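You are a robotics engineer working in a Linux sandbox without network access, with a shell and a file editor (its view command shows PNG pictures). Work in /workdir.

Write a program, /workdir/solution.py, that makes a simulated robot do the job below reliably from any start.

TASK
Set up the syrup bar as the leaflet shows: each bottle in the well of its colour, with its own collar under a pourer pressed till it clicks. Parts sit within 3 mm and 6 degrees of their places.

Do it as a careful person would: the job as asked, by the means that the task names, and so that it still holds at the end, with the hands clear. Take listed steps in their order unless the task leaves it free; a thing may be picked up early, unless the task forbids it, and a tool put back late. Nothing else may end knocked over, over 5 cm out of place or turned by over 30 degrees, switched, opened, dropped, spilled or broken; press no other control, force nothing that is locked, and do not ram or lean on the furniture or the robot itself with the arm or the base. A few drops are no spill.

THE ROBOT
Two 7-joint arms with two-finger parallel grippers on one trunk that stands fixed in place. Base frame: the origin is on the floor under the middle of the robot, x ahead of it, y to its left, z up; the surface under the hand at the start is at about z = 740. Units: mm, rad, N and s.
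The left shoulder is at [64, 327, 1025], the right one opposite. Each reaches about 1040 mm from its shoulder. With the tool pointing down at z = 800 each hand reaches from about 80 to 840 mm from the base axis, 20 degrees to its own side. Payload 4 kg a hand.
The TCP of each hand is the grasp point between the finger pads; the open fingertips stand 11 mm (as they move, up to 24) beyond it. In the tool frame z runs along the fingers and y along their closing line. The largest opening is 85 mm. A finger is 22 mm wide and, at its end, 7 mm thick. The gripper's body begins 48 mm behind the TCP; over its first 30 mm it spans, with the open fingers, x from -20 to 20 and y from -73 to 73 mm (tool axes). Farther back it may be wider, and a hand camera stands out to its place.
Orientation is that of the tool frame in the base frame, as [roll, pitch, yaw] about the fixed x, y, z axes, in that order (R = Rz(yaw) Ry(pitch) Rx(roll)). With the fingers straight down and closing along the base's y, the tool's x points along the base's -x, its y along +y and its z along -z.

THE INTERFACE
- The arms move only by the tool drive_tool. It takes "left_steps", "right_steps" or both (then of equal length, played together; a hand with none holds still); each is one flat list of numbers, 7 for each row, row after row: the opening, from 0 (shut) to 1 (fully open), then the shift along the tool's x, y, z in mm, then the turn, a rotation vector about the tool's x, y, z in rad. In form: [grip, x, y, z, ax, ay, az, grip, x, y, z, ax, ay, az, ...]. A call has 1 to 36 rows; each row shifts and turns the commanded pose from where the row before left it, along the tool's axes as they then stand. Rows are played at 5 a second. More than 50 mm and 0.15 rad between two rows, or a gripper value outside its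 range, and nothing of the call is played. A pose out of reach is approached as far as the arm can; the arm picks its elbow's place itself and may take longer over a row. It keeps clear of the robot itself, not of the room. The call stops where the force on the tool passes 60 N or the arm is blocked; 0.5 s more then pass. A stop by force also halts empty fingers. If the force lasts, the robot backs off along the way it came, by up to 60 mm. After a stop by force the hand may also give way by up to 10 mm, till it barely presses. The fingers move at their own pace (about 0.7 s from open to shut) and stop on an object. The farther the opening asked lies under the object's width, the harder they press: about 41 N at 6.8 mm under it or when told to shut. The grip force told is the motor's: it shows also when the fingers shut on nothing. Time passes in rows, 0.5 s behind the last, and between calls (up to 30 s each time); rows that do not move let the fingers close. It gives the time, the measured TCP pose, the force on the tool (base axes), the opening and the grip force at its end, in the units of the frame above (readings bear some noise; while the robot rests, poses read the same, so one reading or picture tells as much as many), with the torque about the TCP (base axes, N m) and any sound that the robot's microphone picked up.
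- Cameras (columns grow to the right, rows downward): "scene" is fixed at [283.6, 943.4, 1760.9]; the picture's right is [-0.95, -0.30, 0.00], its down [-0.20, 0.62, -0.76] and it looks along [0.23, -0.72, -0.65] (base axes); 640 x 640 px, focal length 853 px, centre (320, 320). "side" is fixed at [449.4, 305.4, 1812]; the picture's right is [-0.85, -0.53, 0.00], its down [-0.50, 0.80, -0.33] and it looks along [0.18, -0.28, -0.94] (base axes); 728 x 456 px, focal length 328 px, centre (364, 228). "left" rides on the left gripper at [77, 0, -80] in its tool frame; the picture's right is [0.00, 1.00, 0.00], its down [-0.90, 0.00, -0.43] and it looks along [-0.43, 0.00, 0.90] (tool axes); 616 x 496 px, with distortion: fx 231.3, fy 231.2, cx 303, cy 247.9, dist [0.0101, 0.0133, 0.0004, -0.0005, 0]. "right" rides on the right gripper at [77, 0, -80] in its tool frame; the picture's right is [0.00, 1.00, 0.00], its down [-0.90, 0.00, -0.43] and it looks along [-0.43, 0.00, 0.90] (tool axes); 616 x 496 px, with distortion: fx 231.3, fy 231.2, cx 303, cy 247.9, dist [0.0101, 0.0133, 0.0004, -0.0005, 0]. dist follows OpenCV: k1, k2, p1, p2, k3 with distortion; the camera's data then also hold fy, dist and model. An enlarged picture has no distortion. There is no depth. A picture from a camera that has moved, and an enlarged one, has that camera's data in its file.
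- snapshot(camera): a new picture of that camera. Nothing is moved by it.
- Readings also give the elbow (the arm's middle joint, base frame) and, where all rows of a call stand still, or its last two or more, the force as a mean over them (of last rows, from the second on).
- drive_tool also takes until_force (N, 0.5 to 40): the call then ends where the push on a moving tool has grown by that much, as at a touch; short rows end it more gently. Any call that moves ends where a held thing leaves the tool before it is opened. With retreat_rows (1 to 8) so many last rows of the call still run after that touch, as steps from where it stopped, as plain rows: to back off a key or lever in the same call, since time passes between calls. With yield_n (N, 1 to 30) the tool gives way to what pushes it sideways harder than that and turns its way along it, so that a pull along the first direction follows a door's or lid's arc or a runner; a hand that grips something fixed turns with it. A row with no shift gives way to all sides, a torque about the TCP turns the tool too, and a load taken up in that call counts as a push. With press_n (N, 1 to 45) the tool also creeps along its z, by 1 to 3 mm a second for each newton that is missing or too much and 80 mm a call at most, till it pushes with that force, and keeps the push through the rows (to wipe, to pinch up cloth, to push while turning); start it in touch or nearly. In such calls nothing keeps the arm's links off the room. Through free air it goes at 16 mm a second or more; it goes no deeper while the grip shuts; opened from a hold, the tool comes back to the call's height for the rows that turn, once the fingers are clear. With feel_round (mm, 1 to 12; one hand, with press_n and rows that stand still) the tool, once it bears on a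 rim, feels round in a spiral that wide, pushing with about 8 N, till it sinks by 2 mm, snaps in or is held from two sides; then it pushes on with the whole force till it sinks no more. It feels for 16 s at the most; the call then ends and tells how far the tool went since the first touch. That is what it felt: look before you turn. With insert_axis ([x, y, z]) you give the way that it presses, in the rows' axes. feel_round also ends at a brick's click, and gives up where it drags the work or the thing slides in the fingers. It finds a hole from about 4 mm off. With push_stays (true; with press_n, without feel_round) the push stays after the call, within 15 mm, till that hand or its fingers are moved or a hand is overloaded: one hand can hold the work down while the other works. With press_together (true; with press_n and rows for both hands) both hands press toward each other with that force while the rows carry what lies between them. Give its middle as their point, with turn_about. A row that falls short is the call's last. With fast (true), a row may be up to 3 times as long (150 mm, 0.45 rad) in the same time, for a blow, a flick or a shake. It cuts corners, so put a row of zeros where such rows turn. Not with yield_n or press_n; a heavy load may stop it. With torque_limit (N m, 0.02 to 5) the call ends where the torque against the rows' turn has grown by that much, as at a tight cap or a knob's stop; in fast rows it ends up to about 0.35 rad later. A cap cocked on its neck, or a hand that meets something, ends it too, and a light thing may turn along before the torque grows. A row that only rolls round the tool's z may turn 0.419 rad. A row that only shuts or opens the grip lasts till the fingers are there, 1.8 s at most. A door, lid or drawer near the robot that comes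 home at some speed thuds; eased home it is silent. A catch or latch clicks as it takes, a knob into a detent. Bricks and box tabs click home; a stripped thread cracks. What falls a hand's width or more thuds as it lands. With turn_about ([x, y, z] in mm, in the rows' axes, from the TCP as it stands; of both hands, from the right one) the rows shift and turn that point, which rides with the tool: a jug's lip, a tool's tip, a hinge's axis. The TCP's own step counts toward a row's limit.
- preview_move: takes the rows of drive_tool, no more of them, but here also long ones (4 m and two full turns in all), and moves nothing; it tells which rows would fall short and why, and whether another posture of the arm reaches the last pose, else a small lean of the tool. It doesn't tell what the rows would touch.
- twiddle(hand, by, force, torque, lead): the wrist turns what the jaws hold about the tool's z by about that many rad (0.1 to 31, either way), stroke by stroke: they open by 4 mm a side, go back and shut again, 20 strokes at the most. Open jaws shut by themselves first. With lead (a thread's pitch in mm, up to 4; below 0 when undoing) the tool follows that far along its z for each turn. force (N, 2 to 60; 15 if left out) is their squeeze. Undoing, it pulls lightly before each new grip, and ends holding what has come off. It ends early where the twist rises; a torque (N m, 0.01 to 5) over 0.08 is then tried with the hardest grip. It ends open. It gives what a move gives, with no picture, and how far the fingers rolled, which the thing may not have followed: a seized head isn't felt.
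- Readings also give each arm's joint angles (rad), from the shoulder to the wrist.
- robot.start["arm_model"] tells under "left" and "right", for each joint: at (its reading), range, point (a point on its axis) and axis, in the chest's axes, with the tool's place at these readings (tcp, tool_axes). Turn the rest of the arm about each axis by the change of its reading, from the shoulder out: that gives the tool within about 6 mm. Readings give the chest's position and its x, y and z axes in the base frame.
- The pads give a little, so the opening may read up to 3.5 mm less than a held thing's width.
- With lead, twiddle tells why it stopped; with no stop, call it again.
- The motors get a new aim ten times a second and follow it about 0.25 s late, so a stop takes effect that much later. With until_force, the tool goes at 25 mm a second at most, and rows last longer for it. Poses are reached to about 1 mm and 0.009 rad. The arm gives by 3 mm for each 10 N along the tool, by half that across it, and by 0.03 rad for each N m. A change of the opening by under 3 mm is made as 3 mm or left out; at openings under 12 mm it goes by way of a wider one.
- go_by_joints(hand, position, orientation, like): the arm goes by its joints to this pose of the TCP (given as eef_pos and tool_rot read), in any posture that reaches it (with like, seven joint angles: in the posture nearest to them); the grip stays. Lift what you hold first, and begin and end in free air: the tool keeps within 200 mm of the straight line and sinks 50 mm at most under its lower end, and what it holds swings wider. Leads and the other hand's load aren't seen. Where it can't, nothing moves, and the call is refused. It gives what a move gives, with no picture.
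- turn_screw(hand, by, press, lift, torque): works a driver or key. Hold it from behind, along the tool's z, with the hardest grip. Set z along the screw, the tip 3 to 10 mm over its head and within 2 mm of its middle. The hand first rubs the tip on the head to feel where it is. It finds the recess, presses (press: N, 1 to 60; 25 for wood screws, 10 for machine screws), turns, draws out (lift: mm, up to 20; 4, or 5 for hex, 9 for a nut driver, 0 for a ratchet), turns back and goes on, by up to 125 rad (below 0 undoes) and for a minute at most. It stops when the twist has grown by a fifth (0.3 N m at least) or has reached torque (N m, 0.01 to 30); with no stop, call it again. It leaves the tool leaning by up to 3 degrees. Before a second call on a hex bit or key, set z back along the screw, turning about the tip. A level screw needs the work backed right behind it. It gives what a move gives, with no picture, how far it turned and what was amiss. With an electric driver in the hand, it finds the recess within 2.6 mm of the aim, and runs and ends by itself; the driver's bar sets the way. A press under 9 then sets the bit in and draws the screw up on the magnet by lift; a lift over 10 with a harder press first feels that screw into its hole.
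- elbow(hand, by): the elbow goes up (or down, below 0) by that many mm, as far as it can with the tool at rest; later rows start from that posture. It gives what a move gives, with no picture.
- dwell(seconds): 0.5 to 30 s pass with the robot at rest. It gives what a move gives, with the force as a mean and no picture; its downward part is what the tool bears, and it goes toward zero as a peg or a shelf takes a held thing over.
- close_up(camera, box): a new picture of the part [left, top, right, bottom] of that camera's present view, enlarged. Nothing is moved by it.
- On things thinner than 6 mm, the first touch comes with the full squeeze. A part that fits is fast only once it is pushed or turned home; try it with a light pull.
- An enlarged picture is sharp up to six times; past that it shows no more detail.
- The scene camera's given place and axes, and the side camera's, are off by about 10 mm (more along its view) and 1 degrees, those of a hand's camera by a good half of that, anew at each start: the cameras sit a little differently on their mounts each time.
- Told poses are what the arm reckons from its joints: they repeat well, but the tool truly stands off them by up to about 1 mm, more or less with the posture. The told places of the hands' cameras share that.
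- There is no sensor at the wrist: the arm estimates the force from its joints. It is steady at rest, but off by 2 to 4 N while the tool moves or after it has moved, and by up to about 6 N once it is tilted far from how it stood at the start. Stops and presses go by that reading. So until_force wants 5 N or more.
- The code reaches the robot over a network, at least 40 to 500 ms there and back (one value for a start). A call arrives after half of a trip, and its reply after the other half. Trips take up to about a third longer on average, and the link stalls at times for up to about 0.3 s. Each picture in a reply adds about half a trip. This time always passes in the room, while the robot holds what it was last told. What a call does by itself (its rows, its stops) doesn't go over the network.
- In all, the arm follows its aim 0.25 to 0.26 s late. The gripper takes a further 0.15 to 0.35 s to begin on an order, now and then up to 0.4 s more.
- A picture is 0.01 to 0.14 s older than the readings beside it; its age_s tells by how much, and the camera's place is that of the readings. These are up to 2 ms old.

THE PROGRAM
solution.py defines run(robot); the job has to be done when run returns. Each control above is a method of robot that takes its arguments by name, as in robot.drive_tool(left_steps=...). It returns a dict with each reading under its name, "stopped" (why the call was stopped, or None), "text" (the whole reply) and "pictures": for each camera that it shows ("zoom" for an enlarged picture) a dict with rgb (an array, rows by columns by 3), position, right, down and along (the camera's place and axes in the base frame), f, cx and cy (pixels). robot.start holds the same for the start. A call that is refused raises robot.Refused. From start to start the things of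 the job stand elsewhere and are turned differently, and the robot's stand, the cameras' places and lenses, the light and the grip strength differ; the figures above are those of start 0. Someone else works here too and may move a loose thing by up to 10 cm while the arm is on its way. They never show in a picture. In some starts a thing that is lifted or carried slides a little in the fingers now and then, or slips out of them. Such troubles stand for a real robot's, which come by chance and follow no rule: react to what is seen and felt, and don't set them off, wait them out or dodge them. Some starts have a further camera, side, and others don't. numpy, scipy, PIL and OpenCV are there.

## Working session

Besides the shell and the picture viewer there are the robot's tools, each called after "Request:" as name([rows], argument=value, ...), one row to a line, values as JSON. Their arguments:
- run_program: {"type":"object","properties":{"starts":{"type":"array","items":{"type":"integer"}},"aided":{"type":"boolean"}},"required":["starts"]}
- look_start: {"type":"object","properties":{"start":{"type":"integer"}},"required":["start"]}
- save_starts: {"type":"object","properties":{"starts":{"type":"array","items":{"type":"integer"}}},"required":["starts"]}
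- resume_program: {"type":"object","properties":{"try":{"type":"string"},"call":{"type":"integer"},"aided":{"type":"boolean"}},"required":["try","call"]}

Start 0 reads:
clock: 0.0
left_eef_pos: [397.7, 231.3, 1097.2]
left_tool_rot: [-3.141, 0.003, -3.141]
left_contact_force: [0.0, 0.0, 0.0]
left_ft_torque: [0.0, 0.0, 0.0]
left_finger_gap: 85.2
left_grasp_force: 0.1
left_joint angles: [2.239, -0.375, 1.557, 1.625, 0.377, 1.524, 2.44]
left_elbow: [161.0, 438.9, 1419.0]
right_eef_pos: [449.6, -96.6, 1097.4]
right_tool_rot: [-3.141, 0.0, -3.142]
right_contact_force: [0.0, 0.0, 0.0]
right_ft_torque: [0.0, 0.0, 0.0]
right_finger_gap: 85.2
right_grasp_force: 0.0
right_joint angles: [0.271, 0.372, -0.415, 1.265, 0.148, 1.532, 2.475]
right_elbow: [206.0, -296.0, 1418.1]
chest position: [-0.1, -0.1, 1024.7]
chest axes: [[1.0, -0.0002, 0.0], [0.0002, 1.0, 0.0], [0.0, 0.0, 1.0]]
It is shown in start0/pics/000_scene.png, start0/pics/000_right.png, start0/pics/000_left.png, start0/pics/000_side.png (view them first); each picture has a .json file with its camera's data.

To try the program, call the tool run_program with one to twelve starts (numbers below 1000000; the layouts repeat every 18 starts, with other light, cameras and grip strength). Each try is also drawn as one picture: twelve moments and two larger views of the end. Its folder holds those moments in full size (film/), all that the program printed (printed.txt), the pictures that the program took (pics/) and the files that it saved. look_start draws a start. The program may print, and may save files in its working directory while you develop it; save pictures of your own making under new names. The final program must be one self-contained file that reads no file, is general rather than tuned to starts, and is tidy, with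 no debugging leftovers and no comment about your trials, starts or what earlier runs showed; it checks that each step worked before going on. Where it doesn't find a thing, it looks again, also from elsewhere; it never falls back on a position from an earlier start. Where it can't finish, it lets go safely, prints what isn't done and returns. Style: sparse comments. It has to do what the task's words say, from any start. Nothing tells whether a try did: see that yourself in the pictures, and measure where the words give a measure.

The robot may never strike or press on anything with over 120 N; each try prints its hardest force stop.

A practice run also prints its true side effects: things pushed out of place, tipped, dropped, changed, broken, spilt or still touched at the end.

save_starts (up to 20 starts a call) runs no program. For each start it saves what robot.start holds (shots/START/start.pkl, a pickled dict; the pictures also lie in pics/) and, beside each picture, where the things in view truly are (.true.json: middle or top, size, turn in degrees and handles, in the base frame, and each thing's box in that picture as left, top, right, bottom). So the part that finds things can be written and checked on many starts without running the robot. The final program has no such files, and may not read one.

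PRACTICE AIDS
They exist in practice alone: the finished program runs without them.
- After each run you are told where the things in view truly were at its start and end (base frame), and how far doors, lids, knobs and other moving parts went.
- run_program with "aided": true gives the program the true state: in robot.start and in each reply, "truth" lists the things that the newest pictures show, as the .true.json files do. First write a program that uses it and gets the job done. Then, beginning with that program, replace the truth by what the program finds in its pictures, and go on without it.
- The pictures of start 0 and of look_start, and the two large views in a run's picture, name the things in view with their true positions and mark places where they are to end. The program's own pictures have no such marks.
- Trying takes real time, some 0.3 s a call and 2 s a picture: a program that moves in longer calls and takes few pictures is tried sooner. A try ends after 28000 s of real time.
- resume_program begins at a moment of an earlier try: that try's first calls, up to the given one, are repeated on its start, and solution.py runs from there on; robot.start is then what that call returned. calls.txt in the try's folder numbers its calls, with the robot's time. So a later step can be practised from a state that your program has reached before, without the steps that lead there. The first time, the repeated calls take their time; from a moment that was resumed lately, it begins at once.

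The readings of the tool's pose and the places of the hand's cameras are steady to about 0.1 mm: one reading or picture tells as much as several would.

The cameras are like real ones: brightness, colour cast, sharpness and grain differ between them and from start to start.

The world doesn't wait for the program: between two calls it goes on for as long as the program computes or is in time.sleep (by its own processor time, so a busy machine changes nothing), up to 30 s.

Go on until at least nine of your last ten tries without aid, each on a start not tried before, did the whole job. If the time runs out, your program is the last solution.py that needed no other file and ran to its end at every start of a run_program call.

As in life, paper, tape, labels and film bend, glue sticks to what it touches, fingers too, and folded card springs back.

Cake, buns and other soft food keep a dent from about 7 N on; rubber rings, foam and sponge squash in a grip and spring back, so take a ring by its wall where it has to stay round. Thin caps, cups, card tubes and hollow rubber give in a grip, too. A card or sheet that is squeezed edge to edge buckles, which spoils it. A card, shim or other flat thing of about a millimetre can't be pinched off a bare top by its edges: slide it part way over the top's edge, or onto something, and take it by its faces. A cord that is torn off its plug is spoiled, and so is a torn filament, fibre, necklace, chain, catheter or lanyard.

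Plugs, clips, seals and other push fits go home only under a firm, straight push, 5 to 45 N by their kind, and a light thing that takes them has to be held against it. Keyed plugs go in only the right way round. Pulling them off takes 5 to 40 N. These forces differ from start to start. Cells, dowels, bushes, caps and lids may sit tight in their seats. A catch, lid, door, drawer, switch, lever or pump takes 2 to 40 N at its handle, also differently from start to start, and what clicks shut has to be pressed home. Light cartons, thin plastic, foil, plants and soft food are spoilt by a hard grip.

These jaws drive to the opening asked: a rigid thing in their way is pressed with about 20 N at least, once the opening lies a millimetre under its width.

```bash
cd /workdir; ls -laR . | head -50; for f in start0/pics/*.json; do echo $f; cat $f; echo; done; nproc; python3 -V
```

```text
.:
total 16
drwxr-xr-x  4 agent agent 4096 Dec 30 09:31 .
drwxr-xr-x 22 root  root  4096 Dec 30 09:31 ..
drwxr-xr-x  2 agent agent 4096 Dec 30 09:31 pics
drwxr-xr-x  3 agent agent 4096 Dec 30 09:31 start0

./pics:
total 8
drwxr-xr-x 2 agent agent 4096 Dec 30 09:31 .
drwxr-xr-x 4 agent agent 4096 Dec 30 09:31 ..

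./start0:
total 12
drwxr-xr-x 3 agent agent 4096 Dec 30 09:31 .
drwxr-xr-x 4 agent agent 4096 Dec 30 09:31 ..
drwxr-xr-x 2 agent agent 4096 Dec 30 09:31 pics

./start0/pics:
total 1972
drwxr-xr-x 2 agent agent   4096 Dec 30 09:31 .
drwxr-xr-x 3 agent agent   4096 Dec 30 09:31 ..
-rw-r--r-- 1 agent agent    270 Jan  1  1970 000_left.json
-rw-r--r-- 1 agent agent 421657 Jan  1  1970 000_left.png
-rw-r--r-- 1 agent agent    272 Jan  1  1970 000_right.json
-rw-r--r-- 1 agent agent 471660 Jan  1  1970 000_right.png
-rw-r--r-- 1 agent agent    196 Jan  1  1970 000_scene.json
-rw-r--r-- 1 agent agent 571138 Jan  1  1970 000_scene.png
-rw-r--r-- 1 agent agent    197 Jan  1  1970 000_side.json
-rw-r--r-- 1 agent agent 523646 Jan  1  1970 000_side.png
start0/pics/000_left.json
{"position": [321.9, 231.1, 1177.4], "right": [-0.0002, 1.0, 0.0006], "down": [0.901, -0.0001, 0.4337], "along": [0.4337, 0.0006, -0.901], "f": 231.3, "cx": 303.0, "cy": 247.9, "fy": 231.2, "dist": [0.0101, 0.0133, 0.0004, -0.0005, 0], "model": "radial", "age_s": 0.025}
start0/pics/000_right.json
{"position": [373.1, -96.3, 1176.5], "right": [-0.0004, 1.0, 0.0009], "down": [0.9019, -0.0001, 0.4319], "along": [0.4319, 0.0009, -0.9019], "f": 231.3, "cx": 303.0, "cy": 247.9, "fy": 231.2, "dist": [0.0101, 0.0133, 0.0004, -0.0005, 0], "model": "radial", "age_s": 0.047}
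start0/pics/000_scene.json
{"position": [283.6, 943.4, 1760.9], "right": [-0.9533, -0.3021, 0.0], "down": [-0.1971, 0.622, -0.7578], "along": [0.2289, -0.7224, -0.6525], "f": 853.0, "cx": 320.0, "cy": 320.0, "age_s": 0.098}
start0/pics/000_side.json
{"position": [449.4, 305.4, 1812.0], "right": [-0.8472, -0.5313, 0.0], "down": [-0.5012, 0.7991, -0.3322], "along": [0.1765, -0.2814, -0.9432], "f": 328.3, "cx": 364.0, "cy": 228.0, "age_s": 0.105}
2
Python 3.13.15
```

View /workdir/start0/pics/000_scene.png

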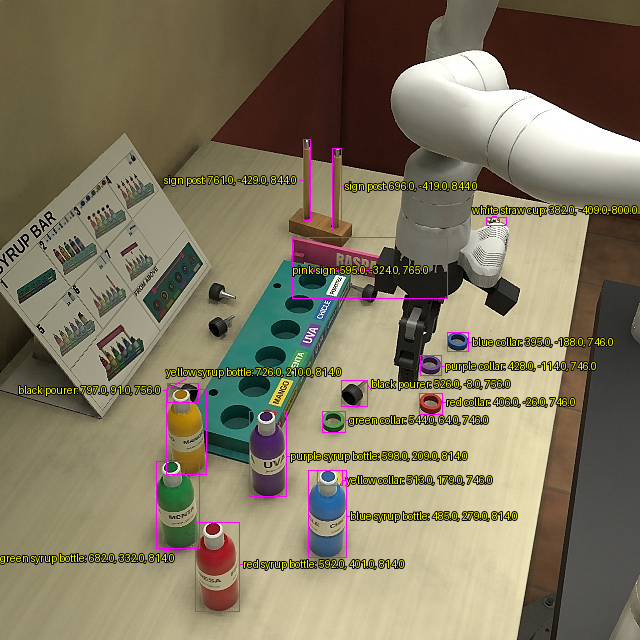

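View /workdir/start0/pics/000_right.png

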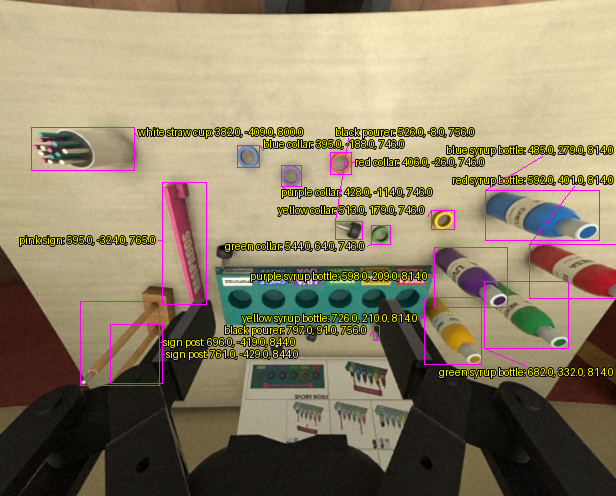

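View /workdir/start0/pics/000_left.png

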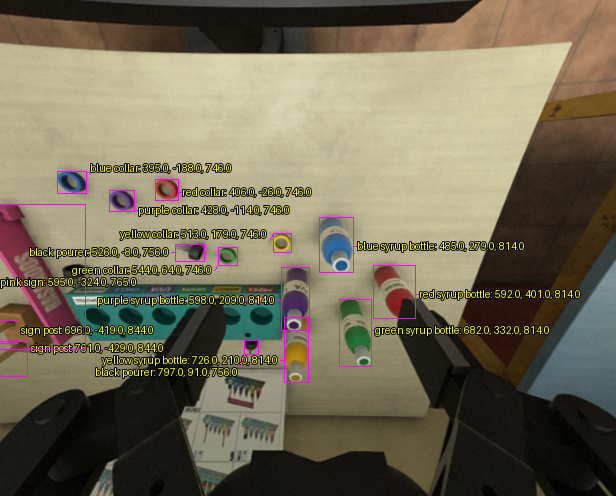

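View /workdir/start0/pics/000_side.png

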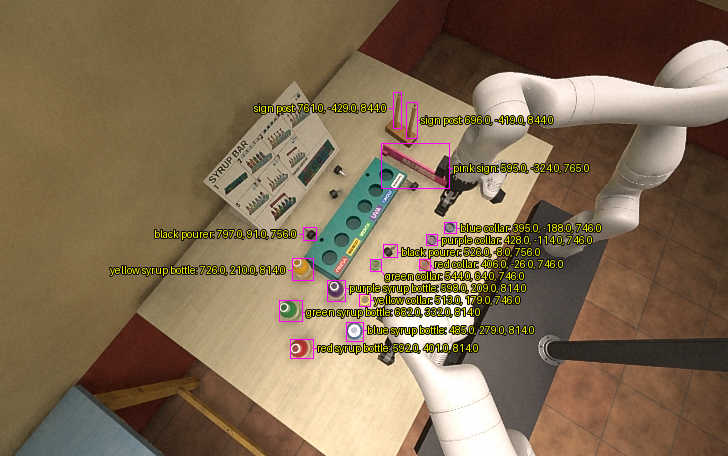

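Request:
save_starts(starts=[0,1,2,3,4,5,6,7,8,9,10,11,12,13,14,15,16,17])

```text
shots/0: start.pkl, pics/000_scene.true.json, pics/000_right.true.json, pics/000_left.true.json, pics/000_side.true.json
shots/1: start.pkl, pics/000_scene.true.json, pics/000_right.true.json, pics/000_left.true.json, pics/000_side.true.json
shots/2: start.pkl, pics/000_scene.true.json, pics/000_right.true.json, pics/000_left.true.json, pics/000_side.true.json
shots/3: start.pkl, pics/000_scene.true.json, pics/000_right.true.json, pics/000_left.true.json, pics/000_side.true.json
shots/4: start.pkl, pics/000_scene.true.json, pics/000_right.true.json, pics/000_left.true.json, pics/000_side.true.json
shots/5: start.pkl, pics/000_scene.true.json, pics/000_right.true.json, pics/000_left.true.json, pics/000_side.true.json
shots/6: start.pkl, pics/000_scene.true.json, pics/000_right.true.json, pics/000_left.true.json, pics/000_side.true.json
shots/7: start.pkl, pics/000_scene.true.json, pics/000_right.true.json, pics/000_left.true.json, pics/000_side.true.json
shots/8: start.pkl, pics/000_scene.true.json, pics/000_right.true.json, pics/000_left.true.json, pics/000_side.true.json
shots/9: start.pkl, pics/000_scene.true.json, pics/000_right.true.json, pics/000_left.true.json, pics/000_side.true.json
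shots/10: start.pkl, pics/000_scene.true.json, pics/000_right.true.json, pics/000_left.true.json, pics/000_side.true.json
shots/11: start.pkl, pics/000_scene.true.json, pics/000_right.true.json, pics/000_left.true.json, pics/000_side.true.json
shots/12: start.pkl, pics/000_scene.true.json, pics/000_right.true.json, pics/000_left.true.json, pics/000_side.true.json
shots/13: start.pkl, pics/000_scene.true.json, pics/000_right.true.json, pics/000_left.true.json, pics/000_side.true.json
shots/14: start.pkl, pics/000_scene.true.json, pics/000_right.true.json, pics/000_left.true.json, pics/000_side.true.json
shots/15: start.pkl, pics/000_scene.true.json, pics/000_right.true.json, pics/000_left.true.json, pics/000_side.true.json
shots/16: start.pkl, pics/000_scene.true.json, pics/000_right.true.json, pics/000_left.true.json, pics/000_side.true.json
shots/17: start.pkl, pics/000_scene.true.json, pics/000_right.true.json, pics/000_left.true.json, pics/000_side.true.json
```

```bash
cd /workdir; ls; ls shots shots/0 shots/0/pics; cat shots/0/pics/*scene.true.json
```

```text
pics
shots
start0
shots:
0
1
10
11
12
13
14
15
16
17
2
3
4
5
6
7
8
9

shots/0:
pics
start.pkl

shots/0/pics:
000_left.json
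000_left.png
000_left.true.json
000_right.json
000_right.png
000_right.true.json
000_scene.json
000_scene.png
000_scene.true.json
000_side.json
000_side.png
000_side.true.json
{"time_s": 0.0, "things": [{"name": "red syrup bottle", "centre": [592.0, 401.0, 814.0], "size": [50.0, 50.0, 148.0], "yaw": 172.0, "tilt": 0, "foot_top_z": [740.0, 888.0], "box": [195, 522, 239, 611]}, {"name": "red collar", "centre": [406.0, -26.0, 746.0], "size": [36.0, 36.0, 12.0], "yaw": -107.0, "tilt": 0, "foot_top_z": [740.0, 752.0], "box": [419, 393, 442, 414]}, {"name": "yellow syrup bottle", "centre": [726.0, 210.0, 814.0], "size": [50.0, 50.0, 148.0], "yaw": -117.0, "tilt": 0, "foot_top_z": [740.0, 888.0], "box": [166, 389, 206, 474]}, {"name": "yellow collar", "centre": [513.0, 179.0, 746.0], "size": [36.0, 36.0, 12.0], "yaw": -40.0, "tilt": 0, "foot_top_z": [740.0, 752.0], "box": [317, 470, 342, 485]}, {"name": "green syrup bottle", "centre": [682.0, 332.0, 814.0], "size": [50.0, 50.0, 148.0], "yaw": -12.0, "tilt": 0, "foot_top_z": [740.0, 888.0], "box": [156, 461, 199, 548]}, {"name": "green collar", "centre": [544.0, 64.0, 746.0], "size": [36.0, 36.0, 12.0], "yaw": 39.0, "tilt": 0, "foot_top_z": [740.0, 752.0], "box": [322, 411, 345, 432]}, {"name": "purple syrup bottle", "centre": [598.0, 209.0, 814.0], "size": [50.0, 50.0, 148.0], "yaw": -128.0, "tilt": 0, "foot_top_z": [740.0, 888.0], "box": [249, 411, 286, 496]}, {"name": "purple collar", "centre": [428.0, -114.0, 746.0], "size": [36.0, 36.0, 12.0], "yaw": 27.0, "tilt": 0, "foot_top_z": [740.0, 752.0], "box": [420, 355, 441, 375]}, {"name": "blue syrup bottle", "centre": [485.0, 279.0, 814.0], "size": [50.0, 50.0, 148.0], "yaw": 131.0, "tilt": 0, "foot_top_z": [740.0, 888.0], "box": [308, 470, 346, 557]}, {"name": "blue collar",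 "centre": [395.0, -188.0, 746.0], "size": [36.0, 36.0, 12.0], "yaw": -6.0, "tilt": 0, "foot_top_z": [740.0, 752.0], "box": [447, 332, 468, 351]}, {"name": "white straw cup", "centre": [382.0, -409.0, 800.0], "size": [50.0, 50.0, 120.0], "yaw": 101.0, "tilt": 0, "foot_top_z": [740.0, 860.0], "box": [486, 217, 506, 225]}, {"name": "sign post", "centre": [696.0, -419.0, 844.0], "size": [14.0, 14.0, 208.0], "yaw": -99.0, "tilt": 0, "foot_top_z": [740.0, 948.0], "box": [332, 148, 341, 229]}, {"name": "sign post", "centre": [761.0, -429.0, 844.0], "size": [14.0, 14.0, 208.0], "yaw": -99.0, "tilt": 0, "foot_top_z": [740.0, 948.0], "box": [303, 139, 310, 220]}, {"name": "pink sign", "centre": [595.0, -324.0, 765.0], "size": [312.0, 28.0, 50.0], "yaw": 179.0, "tilt": 0, "foot_top_z": [740.0, 790.0], "box": [292, 237, 447, 298]}, {"name": "black pourer", "centre": [526.0, -8.0, 756.0], "size": [32.0, 32.0, 48.0], "yaw": -109.0, "tilt": 90, "foot_top_z": [740.0, 772.0], "box": [341, 380, 367, 406]}, {"name": "black pourer", "centre": [797.0, 91.0, 756.0], "size": [32.0, 32.0, 48.0], "yaw": -11.0, "tilt": 90, "foot_top_z": [740.0, 772.0], "box": [167, 383, 198, 402]}]}
```

```bash
cd /workdir; cat > show.py <<'E'
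import pickle,sys,json,glob
import numpy as np
s=pickle.load(open('shots/0/start.pkl','rb'))
for k,v in s.items():
    if k=='pictures':
        for c,p in v.items(): print(c,{a:(b.shape if a=='rgb' else b) for a,b in p.items()})
    else: print(k,repr(v))
for n in range(18):
    th={}
    for f in glob.glob(f'shots/{n}/pics/*.true.json'):
        for t in json.load(open(f))['things']:
            th[(t['name'],tuple(t['centre']))]=t
    print('---',n)
    for k in sorted(th):
        t=th[k]; print('  ',t['name'],t['centre'],t['size'],t['yaw'],t['tilt'],t['foot_top_z'],{a:b for a,b in t.items() if a not in('name','centre','size','yaw','tilt','foot_top_z','box')} or '')
    if n>2: break
E
python3 show.py
```

```text
stopped None
text 'clock: 0.0\nleft_eef_pos: [397.7, 231.3, 1097.2]\nleft_tool_rot: [-3.141, 0.003, -3.141]\nleft_contact_force: [0.0, 0.0, 0.0]\nleft_ft_torque: [0.0, 0.0, 0.0]\nleft_finger_gap: 85.2\nleft_grasp_force: 0.1\nleft_joint angles: [2.239, -0.375, 1.557, 1.625, 0.377, 1.524, 2.44]\nleft_elbow: [161.0, 438.9, 1419.0]\nright_eef_pos: [449.6, -96.6, 1097.4]\nright_tool_rot: [-3.141, 0.0, -3.142]\nright_contact_force: [0.0, 0.0, 0.0]\nright_ft_torque: [0.0, 0.0, 0.0]\nright_finger_gap: 85.2\nright_grasp_force: 0.0\nright_joint angles: [0.271, 0.372, -0.415, 1.265, 0.148, 1.532, 2.475]\nright_elbow: [206.0, -296.0, 1418.1]\nchest position: [-0.1, -0.1, 1024.7]\nchest axes: [[1.0, -0.0002, 0.0], [0.0002, 1.0, 0.0], [0.0, 0.0, 1.0]]'
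clock 0.0
left_eef_pos [397.7, 231.3, 1097.2]
left_tool_rot [-3.141, 0.003, -3.141]
left_contact_force [0.0, 0.0, 0.0]
left_ft_torque [0.0, 0.0, 0.0]
left_finger_gap 85.2
left_grasp_force 0.1
left_joint angles [2.239, -0.375, 1.557, 1.625, 0.377, 1.524, 2.44]
left_elbow [161.0, 438.9, 1419.0]
right_eef_pos [449.6, -96.6, 1097.4]
right_tool_rot [-3.141, 0.0, -3.142]
right_contact_force [0.0, 0.0, 0.0]
right_ft_torque [0.0, 0.0, 0.0]
right_finger_gap 85.2
right_grasp_force 0.0
right_joint angles [0.271, 0.372, -0.415, 1.265, 0.148, 1.532, 2.475]
right_elbow [206.0, -296.0, 1418.1]
chest position [-0.1, -0.1, 1024.7]
chest axes [[1.0, -0.0002, 0.0], [0.0002, 1.0, 0.0], [0.0, 0.0, 1.0]]
scene {'position': array([ 283.6,  943.4, 1760.9]), 'right': array([-0.9533, -0.3021,  0.    ]), 'down': array([-0.1971,  0.622 , -0.7578]), 'along': array([ 0.2289, -0.7224, -0.6525]), 'f': 853.0, 'cx': 320.0, 'cy': 320.0, 'age_s': 0.098, 'rgb': (640, 640, 3)}
right {'position': array([ 373.1,  -96.3, 1176.5]), 'right': array([-4.e-04,  1.e+00,  9.e-04]), 'down': array([ 9.019e-01, -1.000e-04,  4.319e-01]), 'along': array([ 4.319e-01,  9.000e-04, -9.019e-01]), 'f': 231.3, 'cx': 303.0, 'cy': 247.9, 'fy': 231.2, 'dist': array([ 0.0101,  0.0133,  0.0004, -0.0005,  0.    ]), 'model': 'radial', 'age_s': 0.047, 'rgb': (496, 616, 3)}
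left {'position': array([ 321.9,  231.1, 1177.4]), 'right': array([-2.e-04,  1.e+00,  6.e-04]), 'down': array([ 9.010e-01, -1.000e-04,  4.337e-01]), 'along': array([ 4.337e-01,  6.000e-04, -9.010e-01]), 'f': 231.3, 'cx': 303.0, 'cy': 247.9, 'fy': 231.2, 'dist': array([ 0.0101,  0.0133,  0.0004, -0.0005,  0.    ]), 'model': 'radial', 'age_s': 0.025, 'rgb': (496, 616, 3)}
side {'position': array([ 449.4,  305.4, 1812. ]), 'right': array([-0.8472, -0.5313,  0.    ]), 'down': array([-0.5012,  0.7991, -0.3322]), 'along': array([ 0.1765, -0.2814, -0.9432]), 'f': 328.3, 'cx': 364.0, 'cy': 228.0, 'age_s': 0.105, 'rgb': (456, 728, 3)}
arm_model {'left': {'at': [2.23926, -0.37437, 1.55648, 1.62543, 0.37629, 1.52297, 2.44014], 'range': [[-3.05433, 3.05433], [-2.19911, 2.19911], [-3.05433, 3.05433], [0.03491, 2.53073], [-3.05433, 3.05433], [-2.04204, 2.04204], [-3.05433, 3.05433]], 'point': [[60.0, 330.0, -128.4], [64.2, 326.7, 0.0], [116.9, 383.1, 195.8], [160.8, 438.9, 393.9], [316.1, 299.9, 386.8], [396.9, 231.5, 382.0], [397.2, 231.3, 214.5]], 'axis': [[0.0, 0.0, -1.0], [0.7848, -0.6197, 0.0], [0.2267, 0.287, 0.9307], [0.5879, 0.7216, -0.3657], [0.763, -0.6448, -0.0455], [0.6455, 0.7638, 0.0015], [0.0027, -0.0003, -1.0]], 'slides': [False, False, False, False, False, False, False], 'tcp': [397.6, 231.3, 72.5], 'tool_axes': [[-1.0, 0.0003, -0.0027], [0.0003, 1.0, -0.0003], [0.0027, -0.0003, -1.0]]}, 'right': {'at': [0.26965, 0.37158, -0.41609, 1.26624, 0.14783, 1.5331, 2.47558], 'range': [[-3.05433, 3.05433], [-2.19911, 2.19911], [-3.05433, 3.05433], [0.03491, 2.53073], [-3.05433, 3.05433], [-2.04204, 2.04204], [-3.05433, 3.05433]], 'point': [[60.0, -330.0, -128.4], [61.4, -335.2, 0.0], [136.8, -321.0, 196.0], [206.5, -295.6, 393.0], [366.4, -162.0, 386.1], [449.6, -96.5, 382.2],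 [449.6, -96.3, 214.7]], 'axis': [[0.0, 0.0, 1.0], [-0.2665, 0.9638, 0.0], [-0.35, -0.0968, -0.9317], [-0.6067, 0.7813, 0.1468], [-0.7858, -0.6173, 0.0374], [-0.6177, 0.7864, -0.0004], [-0.0005, 0.0001, 1.0]], 'slides': [False, False, False, False, False, False, False], 'tcp': [449.6, -96.4, 72.7], 'tool_axes': [[-1.0, 0.0001, -0.0005], [0.0001, 1.0, -0.0001], [0.0005, -0.0001, -1.0]]}}
--- 0
   black pourer [526.0, -8.0, 756.0] [32.0, 32.0, 48.0] -109.0 90 [740.0, 772.0] 
   black pourer [797.0, 91.0, 756.0] [32.0, 32.0, 48.0] -11.0 90 [740.0, 772.0] 
   blue collar [395.0, -188.0, 746.0] [36.0, 36.0, 12.0] -6.0 0 [740.0, 752.0] 
   blue syrup bottle [485.0, 279.0, 814.0] [50.0, 50.0, 148.0] 131.0 0 [740.0, 888.0] 
   green collar [544.0, 64.0, 746.0] [36.0, 36.0, 12.0] 39.0 0 [740.0, 752.0] 
   green syrup bottle [682.0, 332.0, 814.0] [50.0, 50.0, 148.0] -12.0 0 [740.0, 888.0] 
   pink sign [595.0, -324.0, 765.0] [312.0, 28.0, 50.0] 179.0 0 [740.0, 790.0] 
   purple collar [428.0, -114.0, 746.0] [36.0, 36.0, 12.0] 27.0 0 [740.0, 752.0] 
   purple syrup bottle [598.0, 209.0, 814.0] [50.0, 50.0, 148.0] -128.0 0 [740.0, 888.0] 
   red collar [406.0, -26.0, 746.0] [36.0, 36.0, 12.0] -107.0 0 [740.0, 752.0] 
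   red syrup bottle [592.0, 401.0, 814.0] [50.0, 50.0, 148.0] 172.0 0 [740.0, 888.0] 
   sign post [696.0, -419.0, 844.0] [14.0, 14.0, 208.0] -99.0 0 [740.0, 948.0] 
   sign post [761.0, -429.0, 844.0] [14.0, 14.0, 208.0] -99.0 0 [740.0, 948.0] 
   white straw cup [382.0, -409.0, 800.0] [50.0, 50.0, 120.0] 101.0 0 [740.0, 860.0] 
   yellow collar [513.0, 179.0, 746.0] [36.0, 36.0, 12.0] -40.0 0 [740.0, 752.0] 
   yellow syrup bottle [726.0, 210.0, 814.0] [50.0, 50.0, 148.0] -117.0 0 [740.0, 888.0] 
--- 1
   black pourer [555.0, 12.0, 756.0] [32.0, 32.0, 48.0] -137.0 90 [740.0, 772.0] 
   black pourer [778.0, 84.0, 756.0] [32.0, 32.0, 48.0] -135.0 90 [740.0, 772.0] 
   blue collar [393.0, 129.0, 746.0] [36.0, 36.0, 12.0] -162.0 0 [740.0, 752.0] 
   blue syrup bottle [530.0, 325.0, 814.0] [50.0, 50.0, 148.0] -138.0 0 [740.0, 888.0] 
   green collar [719.0, 499.0, 746.0] [36.0, 36.0, 12.0] 10.0 0 [740.0, 752.0] 
   green syrup bottle [755.0, 385.0, 814.0] [50.0, 50.0, 148.0] 108.0 0 [740.0, 888.0] 
   pink sign [795.0, -148.0, 765.0] [312.0, 28.0, 50.0] -99.0 0 [740.0, 790.0] 
   purple collar [824.0, 165.0, 746.0] [36.0, 36.0, 12.0] -26.0 0 [740.0, 752.0] 
   purple syrup bottle [493.0, 428.0, 814.0] [50.0, 50.0, 148.0] 92.0 0 [740.0, 888.0] 
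   red collar [447.0, 285.0, 746.0] [36.0, 36.0, 12.0] 167.0 0 [740.0, 752.0] 
   red syrup bottle [622.0, 385.0, 814.0] [50.0, 50.0, 148.0] 89.0 0 [740.0, 888.0] 
   sign post [703.0, -364.0, 844.0] [14.0, 14.0, 208.0] -100.0 0 [740.0, 948.0] 
   sign post [768.0, -375.0, 844.0] [14.0, 14.0, 208.0] -100.0 0 [740.0, 948.0] 
   white straw cup [541.0, -85.0, 800.0] [50.0, 50.0, 120.0] -101.0 0 [740.0, 860.0] 
   yellow collar [497.0, -261.0, 746.0] [36.0, 36.0, 12.0] 158.0 0 [740.0, 752.0] 
   yellow syrup bottle [852.0, 491.0, 814.0] [50.0, 50.0, 148.0] -145.0 0 [740.0, 888.0] 
--- 2
   black pourer [402.0, -30.0, 756.0] [32.0, 32.0, 48.0] -43.0 90 [740.0, 772.0] 
   black pourer [487.0, -158.0, 756.0] [32.0, 32.0, 48.0] 25.0 90 [740.0, 772.0] 
   blue collar [400.0, -201.0, 746.0] [36.0, 36.0, 12.0] 83.0 0 [740.0, 752.0] 
   blue syrup bottle [548.0, 292.0, 814.0] [50.0, 50.0, 148.0] -106.0 0 [740.0, 888.0] 
   green collar [702.0, 319.0, 746.0] [36.0, 36.0, 12.0] -56.0 0 [740.0, 752.0] 
   green syrup bottle [660.0, 406.0, 814.0] [50.0, 50.0, 148.0] -41.0 0 [740.0, 888.0] 
   pink sign [782.0, -336.0, 765.0] [312.0, 28.0, 50.0] 16.0 0 [740.0, 790.0] 
   purple collar [505.0, 180.0, 746.0] [36.0, 36.0, 12.0] 30.0 0 [740.0, 752.0] 
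   purple syrup bottle [902.0, 254.0, 814.0] [50.0, 50.0, 148.0] 22.0 0 [740.0, 888.0] 
   red collar [828.0, 121.0, 746.0] [36.0, 36.0, 12.0] -92.0 0 [740.0, 752.0] 
   red syrup bottle [766.0, 213.0, 814.0] [50.0, 50.0, 148.0] 96.0 0 [740.0, 888.0] 
   sign post [633.0, -462.0, 844.0] [14.0, 14.0, 208.0] -79.0 0 [740.0, 948.0] 
   sign post [698.0, -449.0, 844.0] [14.0, 14.0, 208.0] -79.0 0 [740.0, 948.0] 
   white straw cup [418.0, -457.0, 800.0] [50.0, 50.0, 120.0] 7.0 0 [740.0, 860.0] 
   yellow collar [802.0, -68.0, 746.0] [36.0, 36.0, 12.0] 177.0 0 [740.0, 752.0] 
   yellow syrup bottle [553.0, -4.0, 814.0] [50.0, 50.0, 148.0] 59.0 0 [740.0, 888.0] 
--- 3
   black pourer [477.0, 77.0, 756.0] [32.0, 32.0, 48.0] -178.0 90 [740.0, 772.0] 
   black pourer [595.0, -398.0, 756.0] [32.0, 32.0, 48.0] 177.0 90 [740.0, 772.0] 
   blue collar [493.0, -117.0, 746.0] [36.0, 36.0, 12.0] -18.0 0 [740.0, 752.0] 
   blue syrup bottle [900.0, 122.0, 814.0] [50.0, 50.0, 148.0] 60.0 0 [740.0, 888.0] 
   green collar [497.0, 243.0, 746.0] [36.0, 36.0, 12.0] -26.0 0 [740.0, 752.0] 
   green syrup bottle [589.0, 350.0, 814.0] [50.0, 50.0, 148.0] -93.0 0 [740.0, 888.0] 
   pink sign [650.0, -445.0, 765.0] [312.0, 28.0, 50.0] 0.0 0 [740.0, 790.0] 
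   purple collar [509.0, -308.0, 746.0] [36.0, 36.0, 12.0] 177.0 0 [740.0, 752.0] 
   purple syrup bottle [355.0, -126.0, 814.0] [50.0, 50.0, 148.0] 167.0 0 [740.0, 888.0] 
   red collar [794.0, 108.0, 746.0] [36.0, 36.0, 12.0] 78.0 0 [740.0, 752.0] 
   red syrup bottle [575.0, 104.0, 814.0] [50.0, 50.0, 148.0] -91.0 0 [740.0, 888.0] 
   sign post [639.0, -518.0, 844.0] [14.0, 14.0, 208.0] -116.0 0 [740.0, 948.0] 
   sign post [699.0, -546.0, 844.0] [14.0, 14.0, 208.0] -116.0 0 [740.0, 948.0] 
   white straw cup [857.0, -467.0, 800.0] [50.0, 50.0, 120.0] 85.0 0 [740.0, 860.0] 
   yellow collar [571.0, -226.0, 746.0] [36.0, 36.0, 12.0] 27.0 0 [740.0, 752.0] 
   yellow syrup bottle [450.0, 144.0, 814.0] [50.0, 50.0, 148.0] -159.0 0 [740.0, 888.0] 
```

```bash
cd /workdir; mkdir -p v; python3 -c "
from PIL import Image
for k in range(3):
    M=Image.new('RGB',(1920,1280))
    for i in range(6):
        n=k*6+i
        M.paste(Image.open(f'shots/{n}/pics/000_scene.png').resize((640,640)),((i%3)*640,(i//3)*640))
    M.save(f'v/sc{k}.png')
"
```

```text
(no output)
```

View /workdir/v/sc0.png

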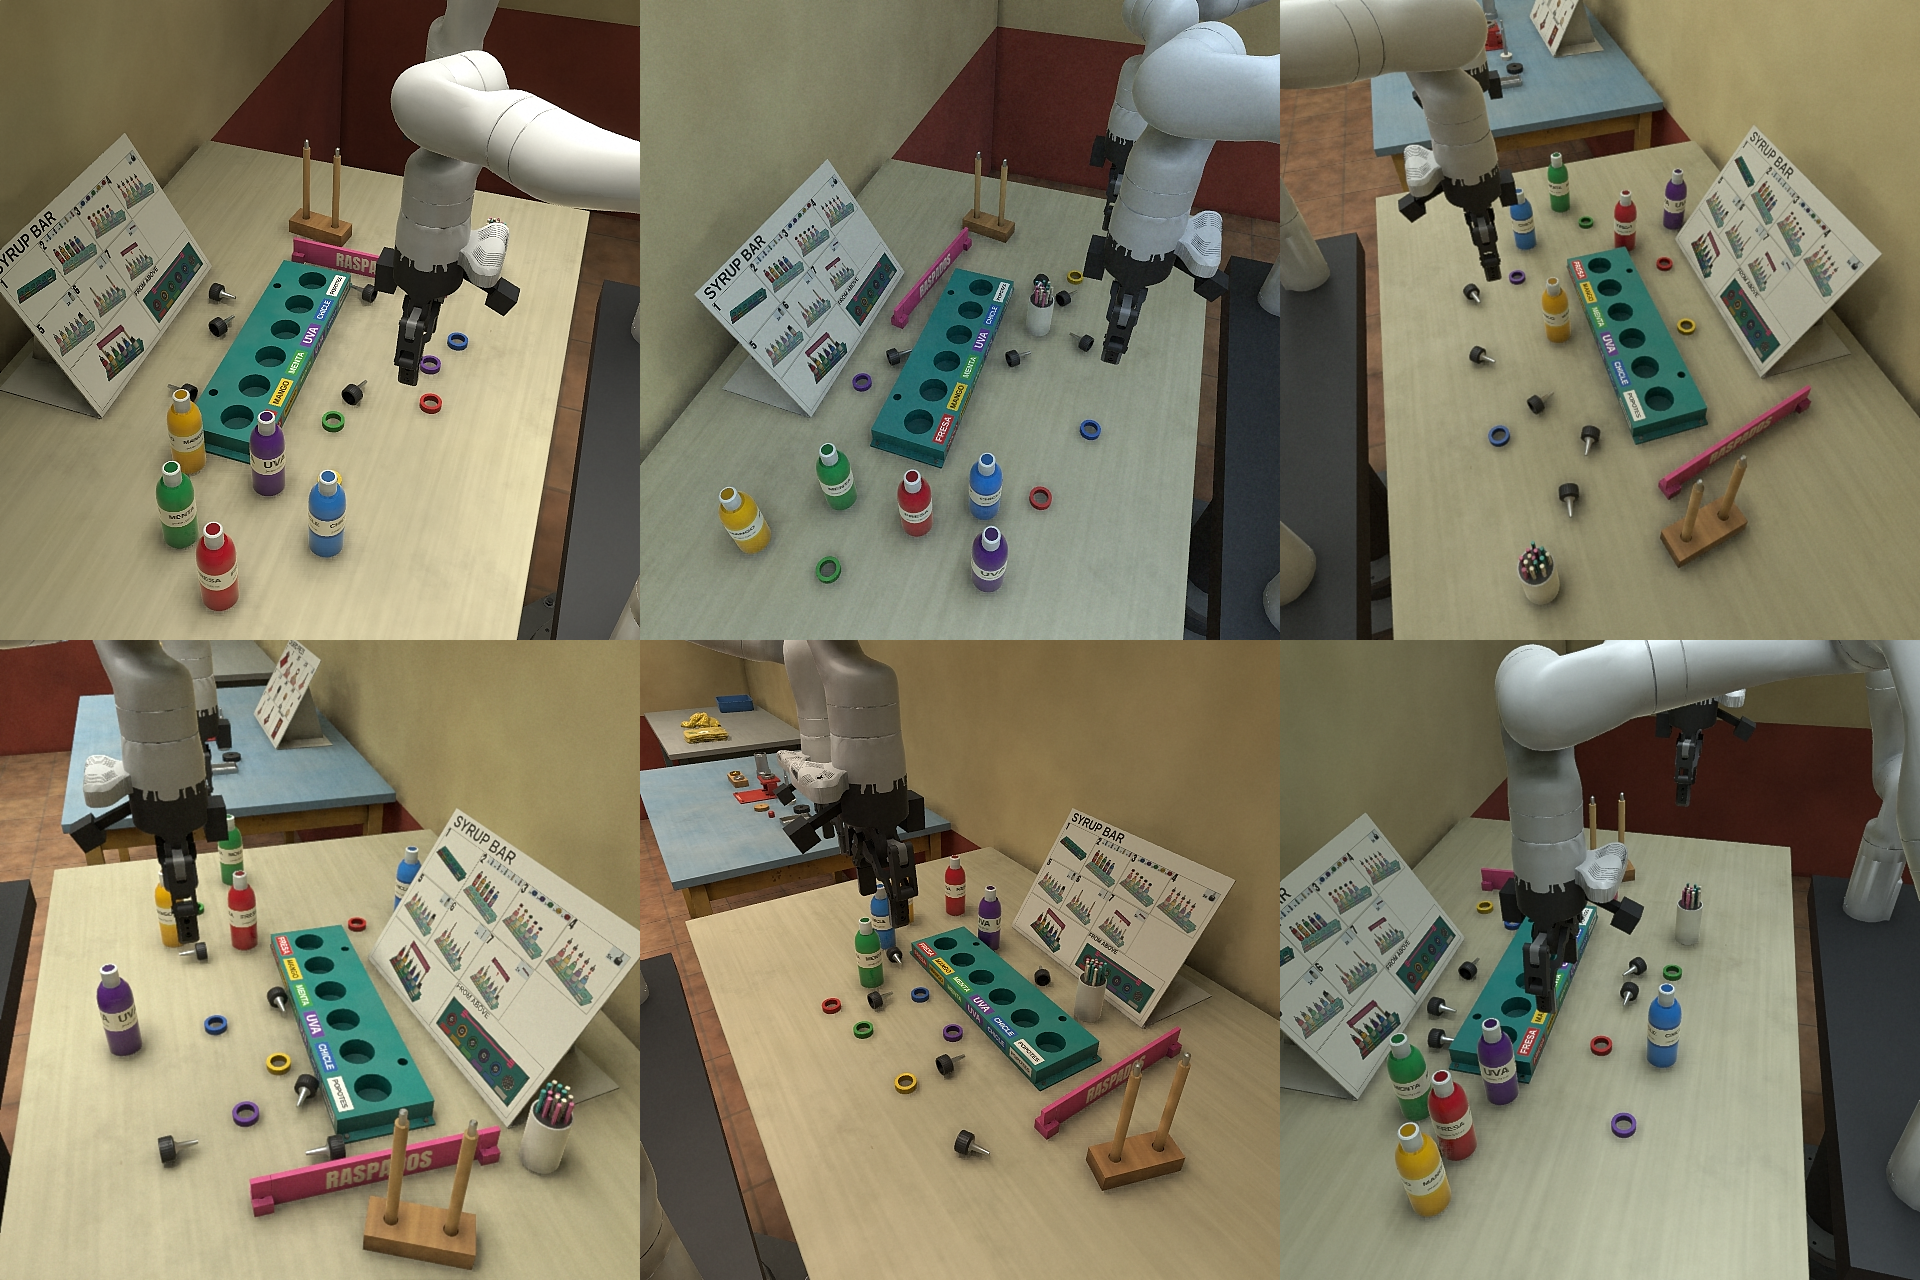

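```bash
cd /workdir; cat > solution.py <<'E'
import numpy as np
from PIL import Image
def run(robot):
    print(dir(robot))
    for i,(c,b) in enumerate([('scene',[1020-640,160,640,480]),('scene',[400,160,540,300]),('scene',[500,220,640,360]),('scene',[370,260,510,400]),('scene',[430,330,570,470]),('scene',[120,410,220,540]),('scene',[240,440,520,640]),('scene',[240,280,480,520])]):
        r=robot.close_up(camera=c,box=b)
        print(r['text'], {k:(v.shape if k=='rgb' else v) for k,v in r['pictures']['zoom'].items()})
E
```

```text
(no output)
```

Request:
run_program(starts=[3], aided=true)

```text
start 3: the program ran to its end; ended at 5 s after 8 calls; force stops 0; side effects: none; picture: runs/002_start3/film.png
truly, at the start (base frame, mm): red syrup bottle middle [575.0, 104.0, 814.0], turned -91.0 degrees; red collar middle [794.0, 108.0, 746.0], turned 78.0 degrees; yellow syrup bottle middle [450.0, 144.0, 814.0], turned -159.0 degrees; yellow collar middle [571.0, -226.0, 746.0], turned 27.0 degrees; green syrup bottle middle [589.0, 350.0, 814.0], turned -93.0 degrees; green collar middle [497.0, 243.0, 746.0], turned -26.0 degrees; purple syrup bottle middle [355.0, -126.0, 814.0], turned 167.0 degrees; purple collar middle [509.0, -308.0, 746.0], turned 177.0 degrees; blue syrup bottle middle [900.0, 122.0, 814.0], turned 60.0 degrees; blue collar middle [493.0, -117.0, 746.0], turned -18.0 degrees; white straw cup middle [857.0, -467.0, 800.0], turned 85.0 degrees; sign post middle [639.0, -518.0, 844.0], turned -116.0 degrees; sign post middle [699.0, -546.0, 844.0], turned -116.0 degrees; pink sign middle [650.0, -445.0, 765.0], turned 0.0 degrees; black pourer middle [477.0, 77.0, 756.0], turned -178.0 degrees; black pourer middle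 [595.0, -398.0, 756.0], turned 177.0 degrees
truly, at the end (base frame, mm): red syrup bottle middle [575.0, 104.0, 814.0], turned -91.0 degrees; red collar middle [794.0, 108.0, 746.0], turned 78.0 degrees; yellow syrup bottle middle [450.0, 144.0, 814.0], turned -159.0 degrees; yellow collar middle [571.0, -226.0, 746.0], turned 27.0 degrees; green syrup bottle middle [589.0, 350.0, 814.0], turned -93.0 degrees; green collar middle [497.0, 243.0, 746.0], turned -26.0 degrees; purple syrup bottle middle [355.0, -126.0, 814.0], turned 167.0 degrees; purple collar middle [509.0, -308.0, 746.0], turned 177.0 degrees; blue syrup bottle middle [900.0, 122.0, 814.0], turned 60.0 degrees; blue collar middle [493.0, -117.0, 746.0], turned -18.0 degrees; white straw cup middle [857.0, -467.0, 800.0], turned 85.0 degrees; sign post middle [639.0, -518.0, 844.0], turned -116.0 degrees; sign post middle [699.0, -546.0, 844.0], turned -116.0 degrees; pink sign middle [650.0, -445.0, 765.0], turned 0.0 degrees; black pourer middle [477.0, 77.0, 756.0], turned -178.0 degrees; black pourer middle [595.0, -398.0, 756.0], turned 177.0 degrees
 '__str__', '__subclasshook__', '__weakref__', '_answer', '_n', 'start']
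2.00 times; it has an f, cx and cy of its own {'position': array([ 463.2, -914.7, 1423.6]), 'right': array([ 0.9659, -0.2589,  0.    ]), 'down': array([-0.151 , -0.5632, -0.8124]), 'along': array([ 0.2103,  0.7847, -0.5831]), 'f': 1307.0, 'cx': 0.0, 'cy': 320.0, 'age_s': 0.101, 'rgb': (640, 640, 3)}
4.57 times; it has an f, cx and cy of its own {'position': array([ 463.2, -914.7, 1423.6]), 'right': array([ 0.9659, -0.2589,  0.    ]), 'down': array([-0.151 , -0.5632, -0.8124]), 'along': array([ 0.2103,  0.7847, -0.5831]), 'f': 2987.4, 'cx': -365.7, 'cy': 731.4, 'age_s': 0.105, 'rgb': (640, 640, 3)}
4.57 times; it has an f, cx and cy of its own {'position': array([ 463.2, -914.7, 1423.6]), 'right': array([ 0.9659, -0.2589,  0.    ]), 'down': array([-0.151 , -0.5632, -0.8124]), 'along': array([ 0.2103,  0.7847, -0.5831]), 'f': 2987.4, 'cx': -822.9, 'cy': 457.1, 'age_s': 0.12, 'rgb': (640, 640, 3)}
4.57 times; it has an f, cx and cy of its own {'position': array([ 463.2, -914.7, 1423.6]), 'right': array([ 0.9659, -0.2589,  0.    ]), 'down': array([-0.151 , -0.5632, -0.8124]), 'along': array([ 0.2103,  0.7847, -0.5831]), 'f': 2987.4, 'cx': -228.6, 'cy': 274.3, 'age_s': 0.114, 'rgb': (640, 640, 3)}
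4.57 times; it has an f, cx and cy of its own {'position': array([ 463.2, -914.7, 1423.6]), 'right': array([ 0.9659, -0.2589,  0.    ]), 'down': array([-0.151 , -0.5632, -0.8124]), 'along': array([ 0.2103,  0.7847, -0.5831]), 'f': 2987.4, 'cx': -502.9, 'cy': -45.7, 'age_s': 0.129, 'rgb': (640, 640, 3)}
4.92 times; it has an f, cx and cy of its own {'position': array([ 463.2, -914.7, 1423.6]), 'right': array([ 0.9659, -0.2589,  0.    ]), 'down': array([-0.151 , -0.5632, -0.8124]), 'along': array([ 0.2103,  0.7847, -0.5831]), 'f': 3217.2, 'cx': 1058.5, 'cy': -443.1, 'age_s': 0.117, 'rgb': (640, 640, 3)}
2.29 times; it has an f, cx and cy of its own {'position': array([ 463.2, -914.7, 1423.6]), 'right': array([ 0.9659, -0.2589,  0.    ]), 'down': array([-0.151 , -0.5632, -0.8124]), 'along': array([ 0.2103,  0.7847, -0.5831]), 'f': 1493.7, 'cx': 182.9, 'cy': -91.4, 'age_s': 0.131, 'rgb': (640, 640, 3)}
2.67 times; it has an f, cx and cy of its own {'position': array([ 463.2, -914.7, 1423.6]), 'right': array([ 0.9659, -0.2589,  0.    ]), 'down': array([-0.151 , -0.5632, -0.8124]), 'along': array([ 0.2103,  0.7847, -0.5831]), 'f': 1742.7, 'cx': 213.3, 'cy': 106.7, 'age_s': 0.122, 'rgb': (640, 640, 3)}
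```

```bash
cd /workdir; ls -R runs/002_start3; cat runs/002_start3/calls.txt; python3 -c "
from PIL import Image
import glob
f=sorted(glob.glob('runs/002_start3/pics/*zoom*.png'));print(f)
M=Image.new('RGB',(1280,1280))
for i in range(4): M.paste(Image.open(f[i+1]),((i%2)*640,(i//2)*640))
M.save('v/a.png')
M=Image.new('RGB',(1280,1280))
for i,k in enumerate([0,5,6,7]): M.paste(Image.open(f[k]),((i%2)*640,(i//2)*640))
M.save('v/b.png')
"
```

```text
runs/002_start3:
calls.txt
film
film.png
pics
printed.txt
solution.py

runs/002_start3/film:
00_0s.png
01_0s.png
02_0s.png
03_0s.png
04_0s.png
05_0s.png
06_5s.png
07_5s.png
08_5s.png
09_5s.png
10_5s.png
11_5s.png

runs/002_start3/pics:
000_left.json
000_left.png
000_right.json
000_right.png
000_scene.json
000_scene.png
000_side.json
000_side.png
001_zoom.json
001_zoom.png
002_zoom.json
002_zoom.png
003_zoom.json
003_zoom.png
004_zoom.json
004_zoom.png
005_zoom.json
005_zoom.png
006_zoom.json
006_zoom.png
007_zoom.json
007_zoom.png
008_zoom.json
008_zoom.png
1 0.2 s close_up
2 0.8 s close_up
3 1.4 s close_up
4 1.9 s close_up
5 2.5 s close_up
6 3.2 s close_up
7 3.8 s close_up
8 4.4 s close_up
['runs/002_start3/pics/001_zoom.png', 'runs/002_start3/pics/002_zoom.png', 'runs/002_start3/pics/003_zoom.png', 'runs/002_start3/pics/004_zoom.png', 'runs/002_start3/pics/005_zoom.png', 'runs/002_start3/pics/006_zoom.png', 'runs/002_start3/pics/007_zoom.png', 'runs/002_start3/pics/008_zoom.png']
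```

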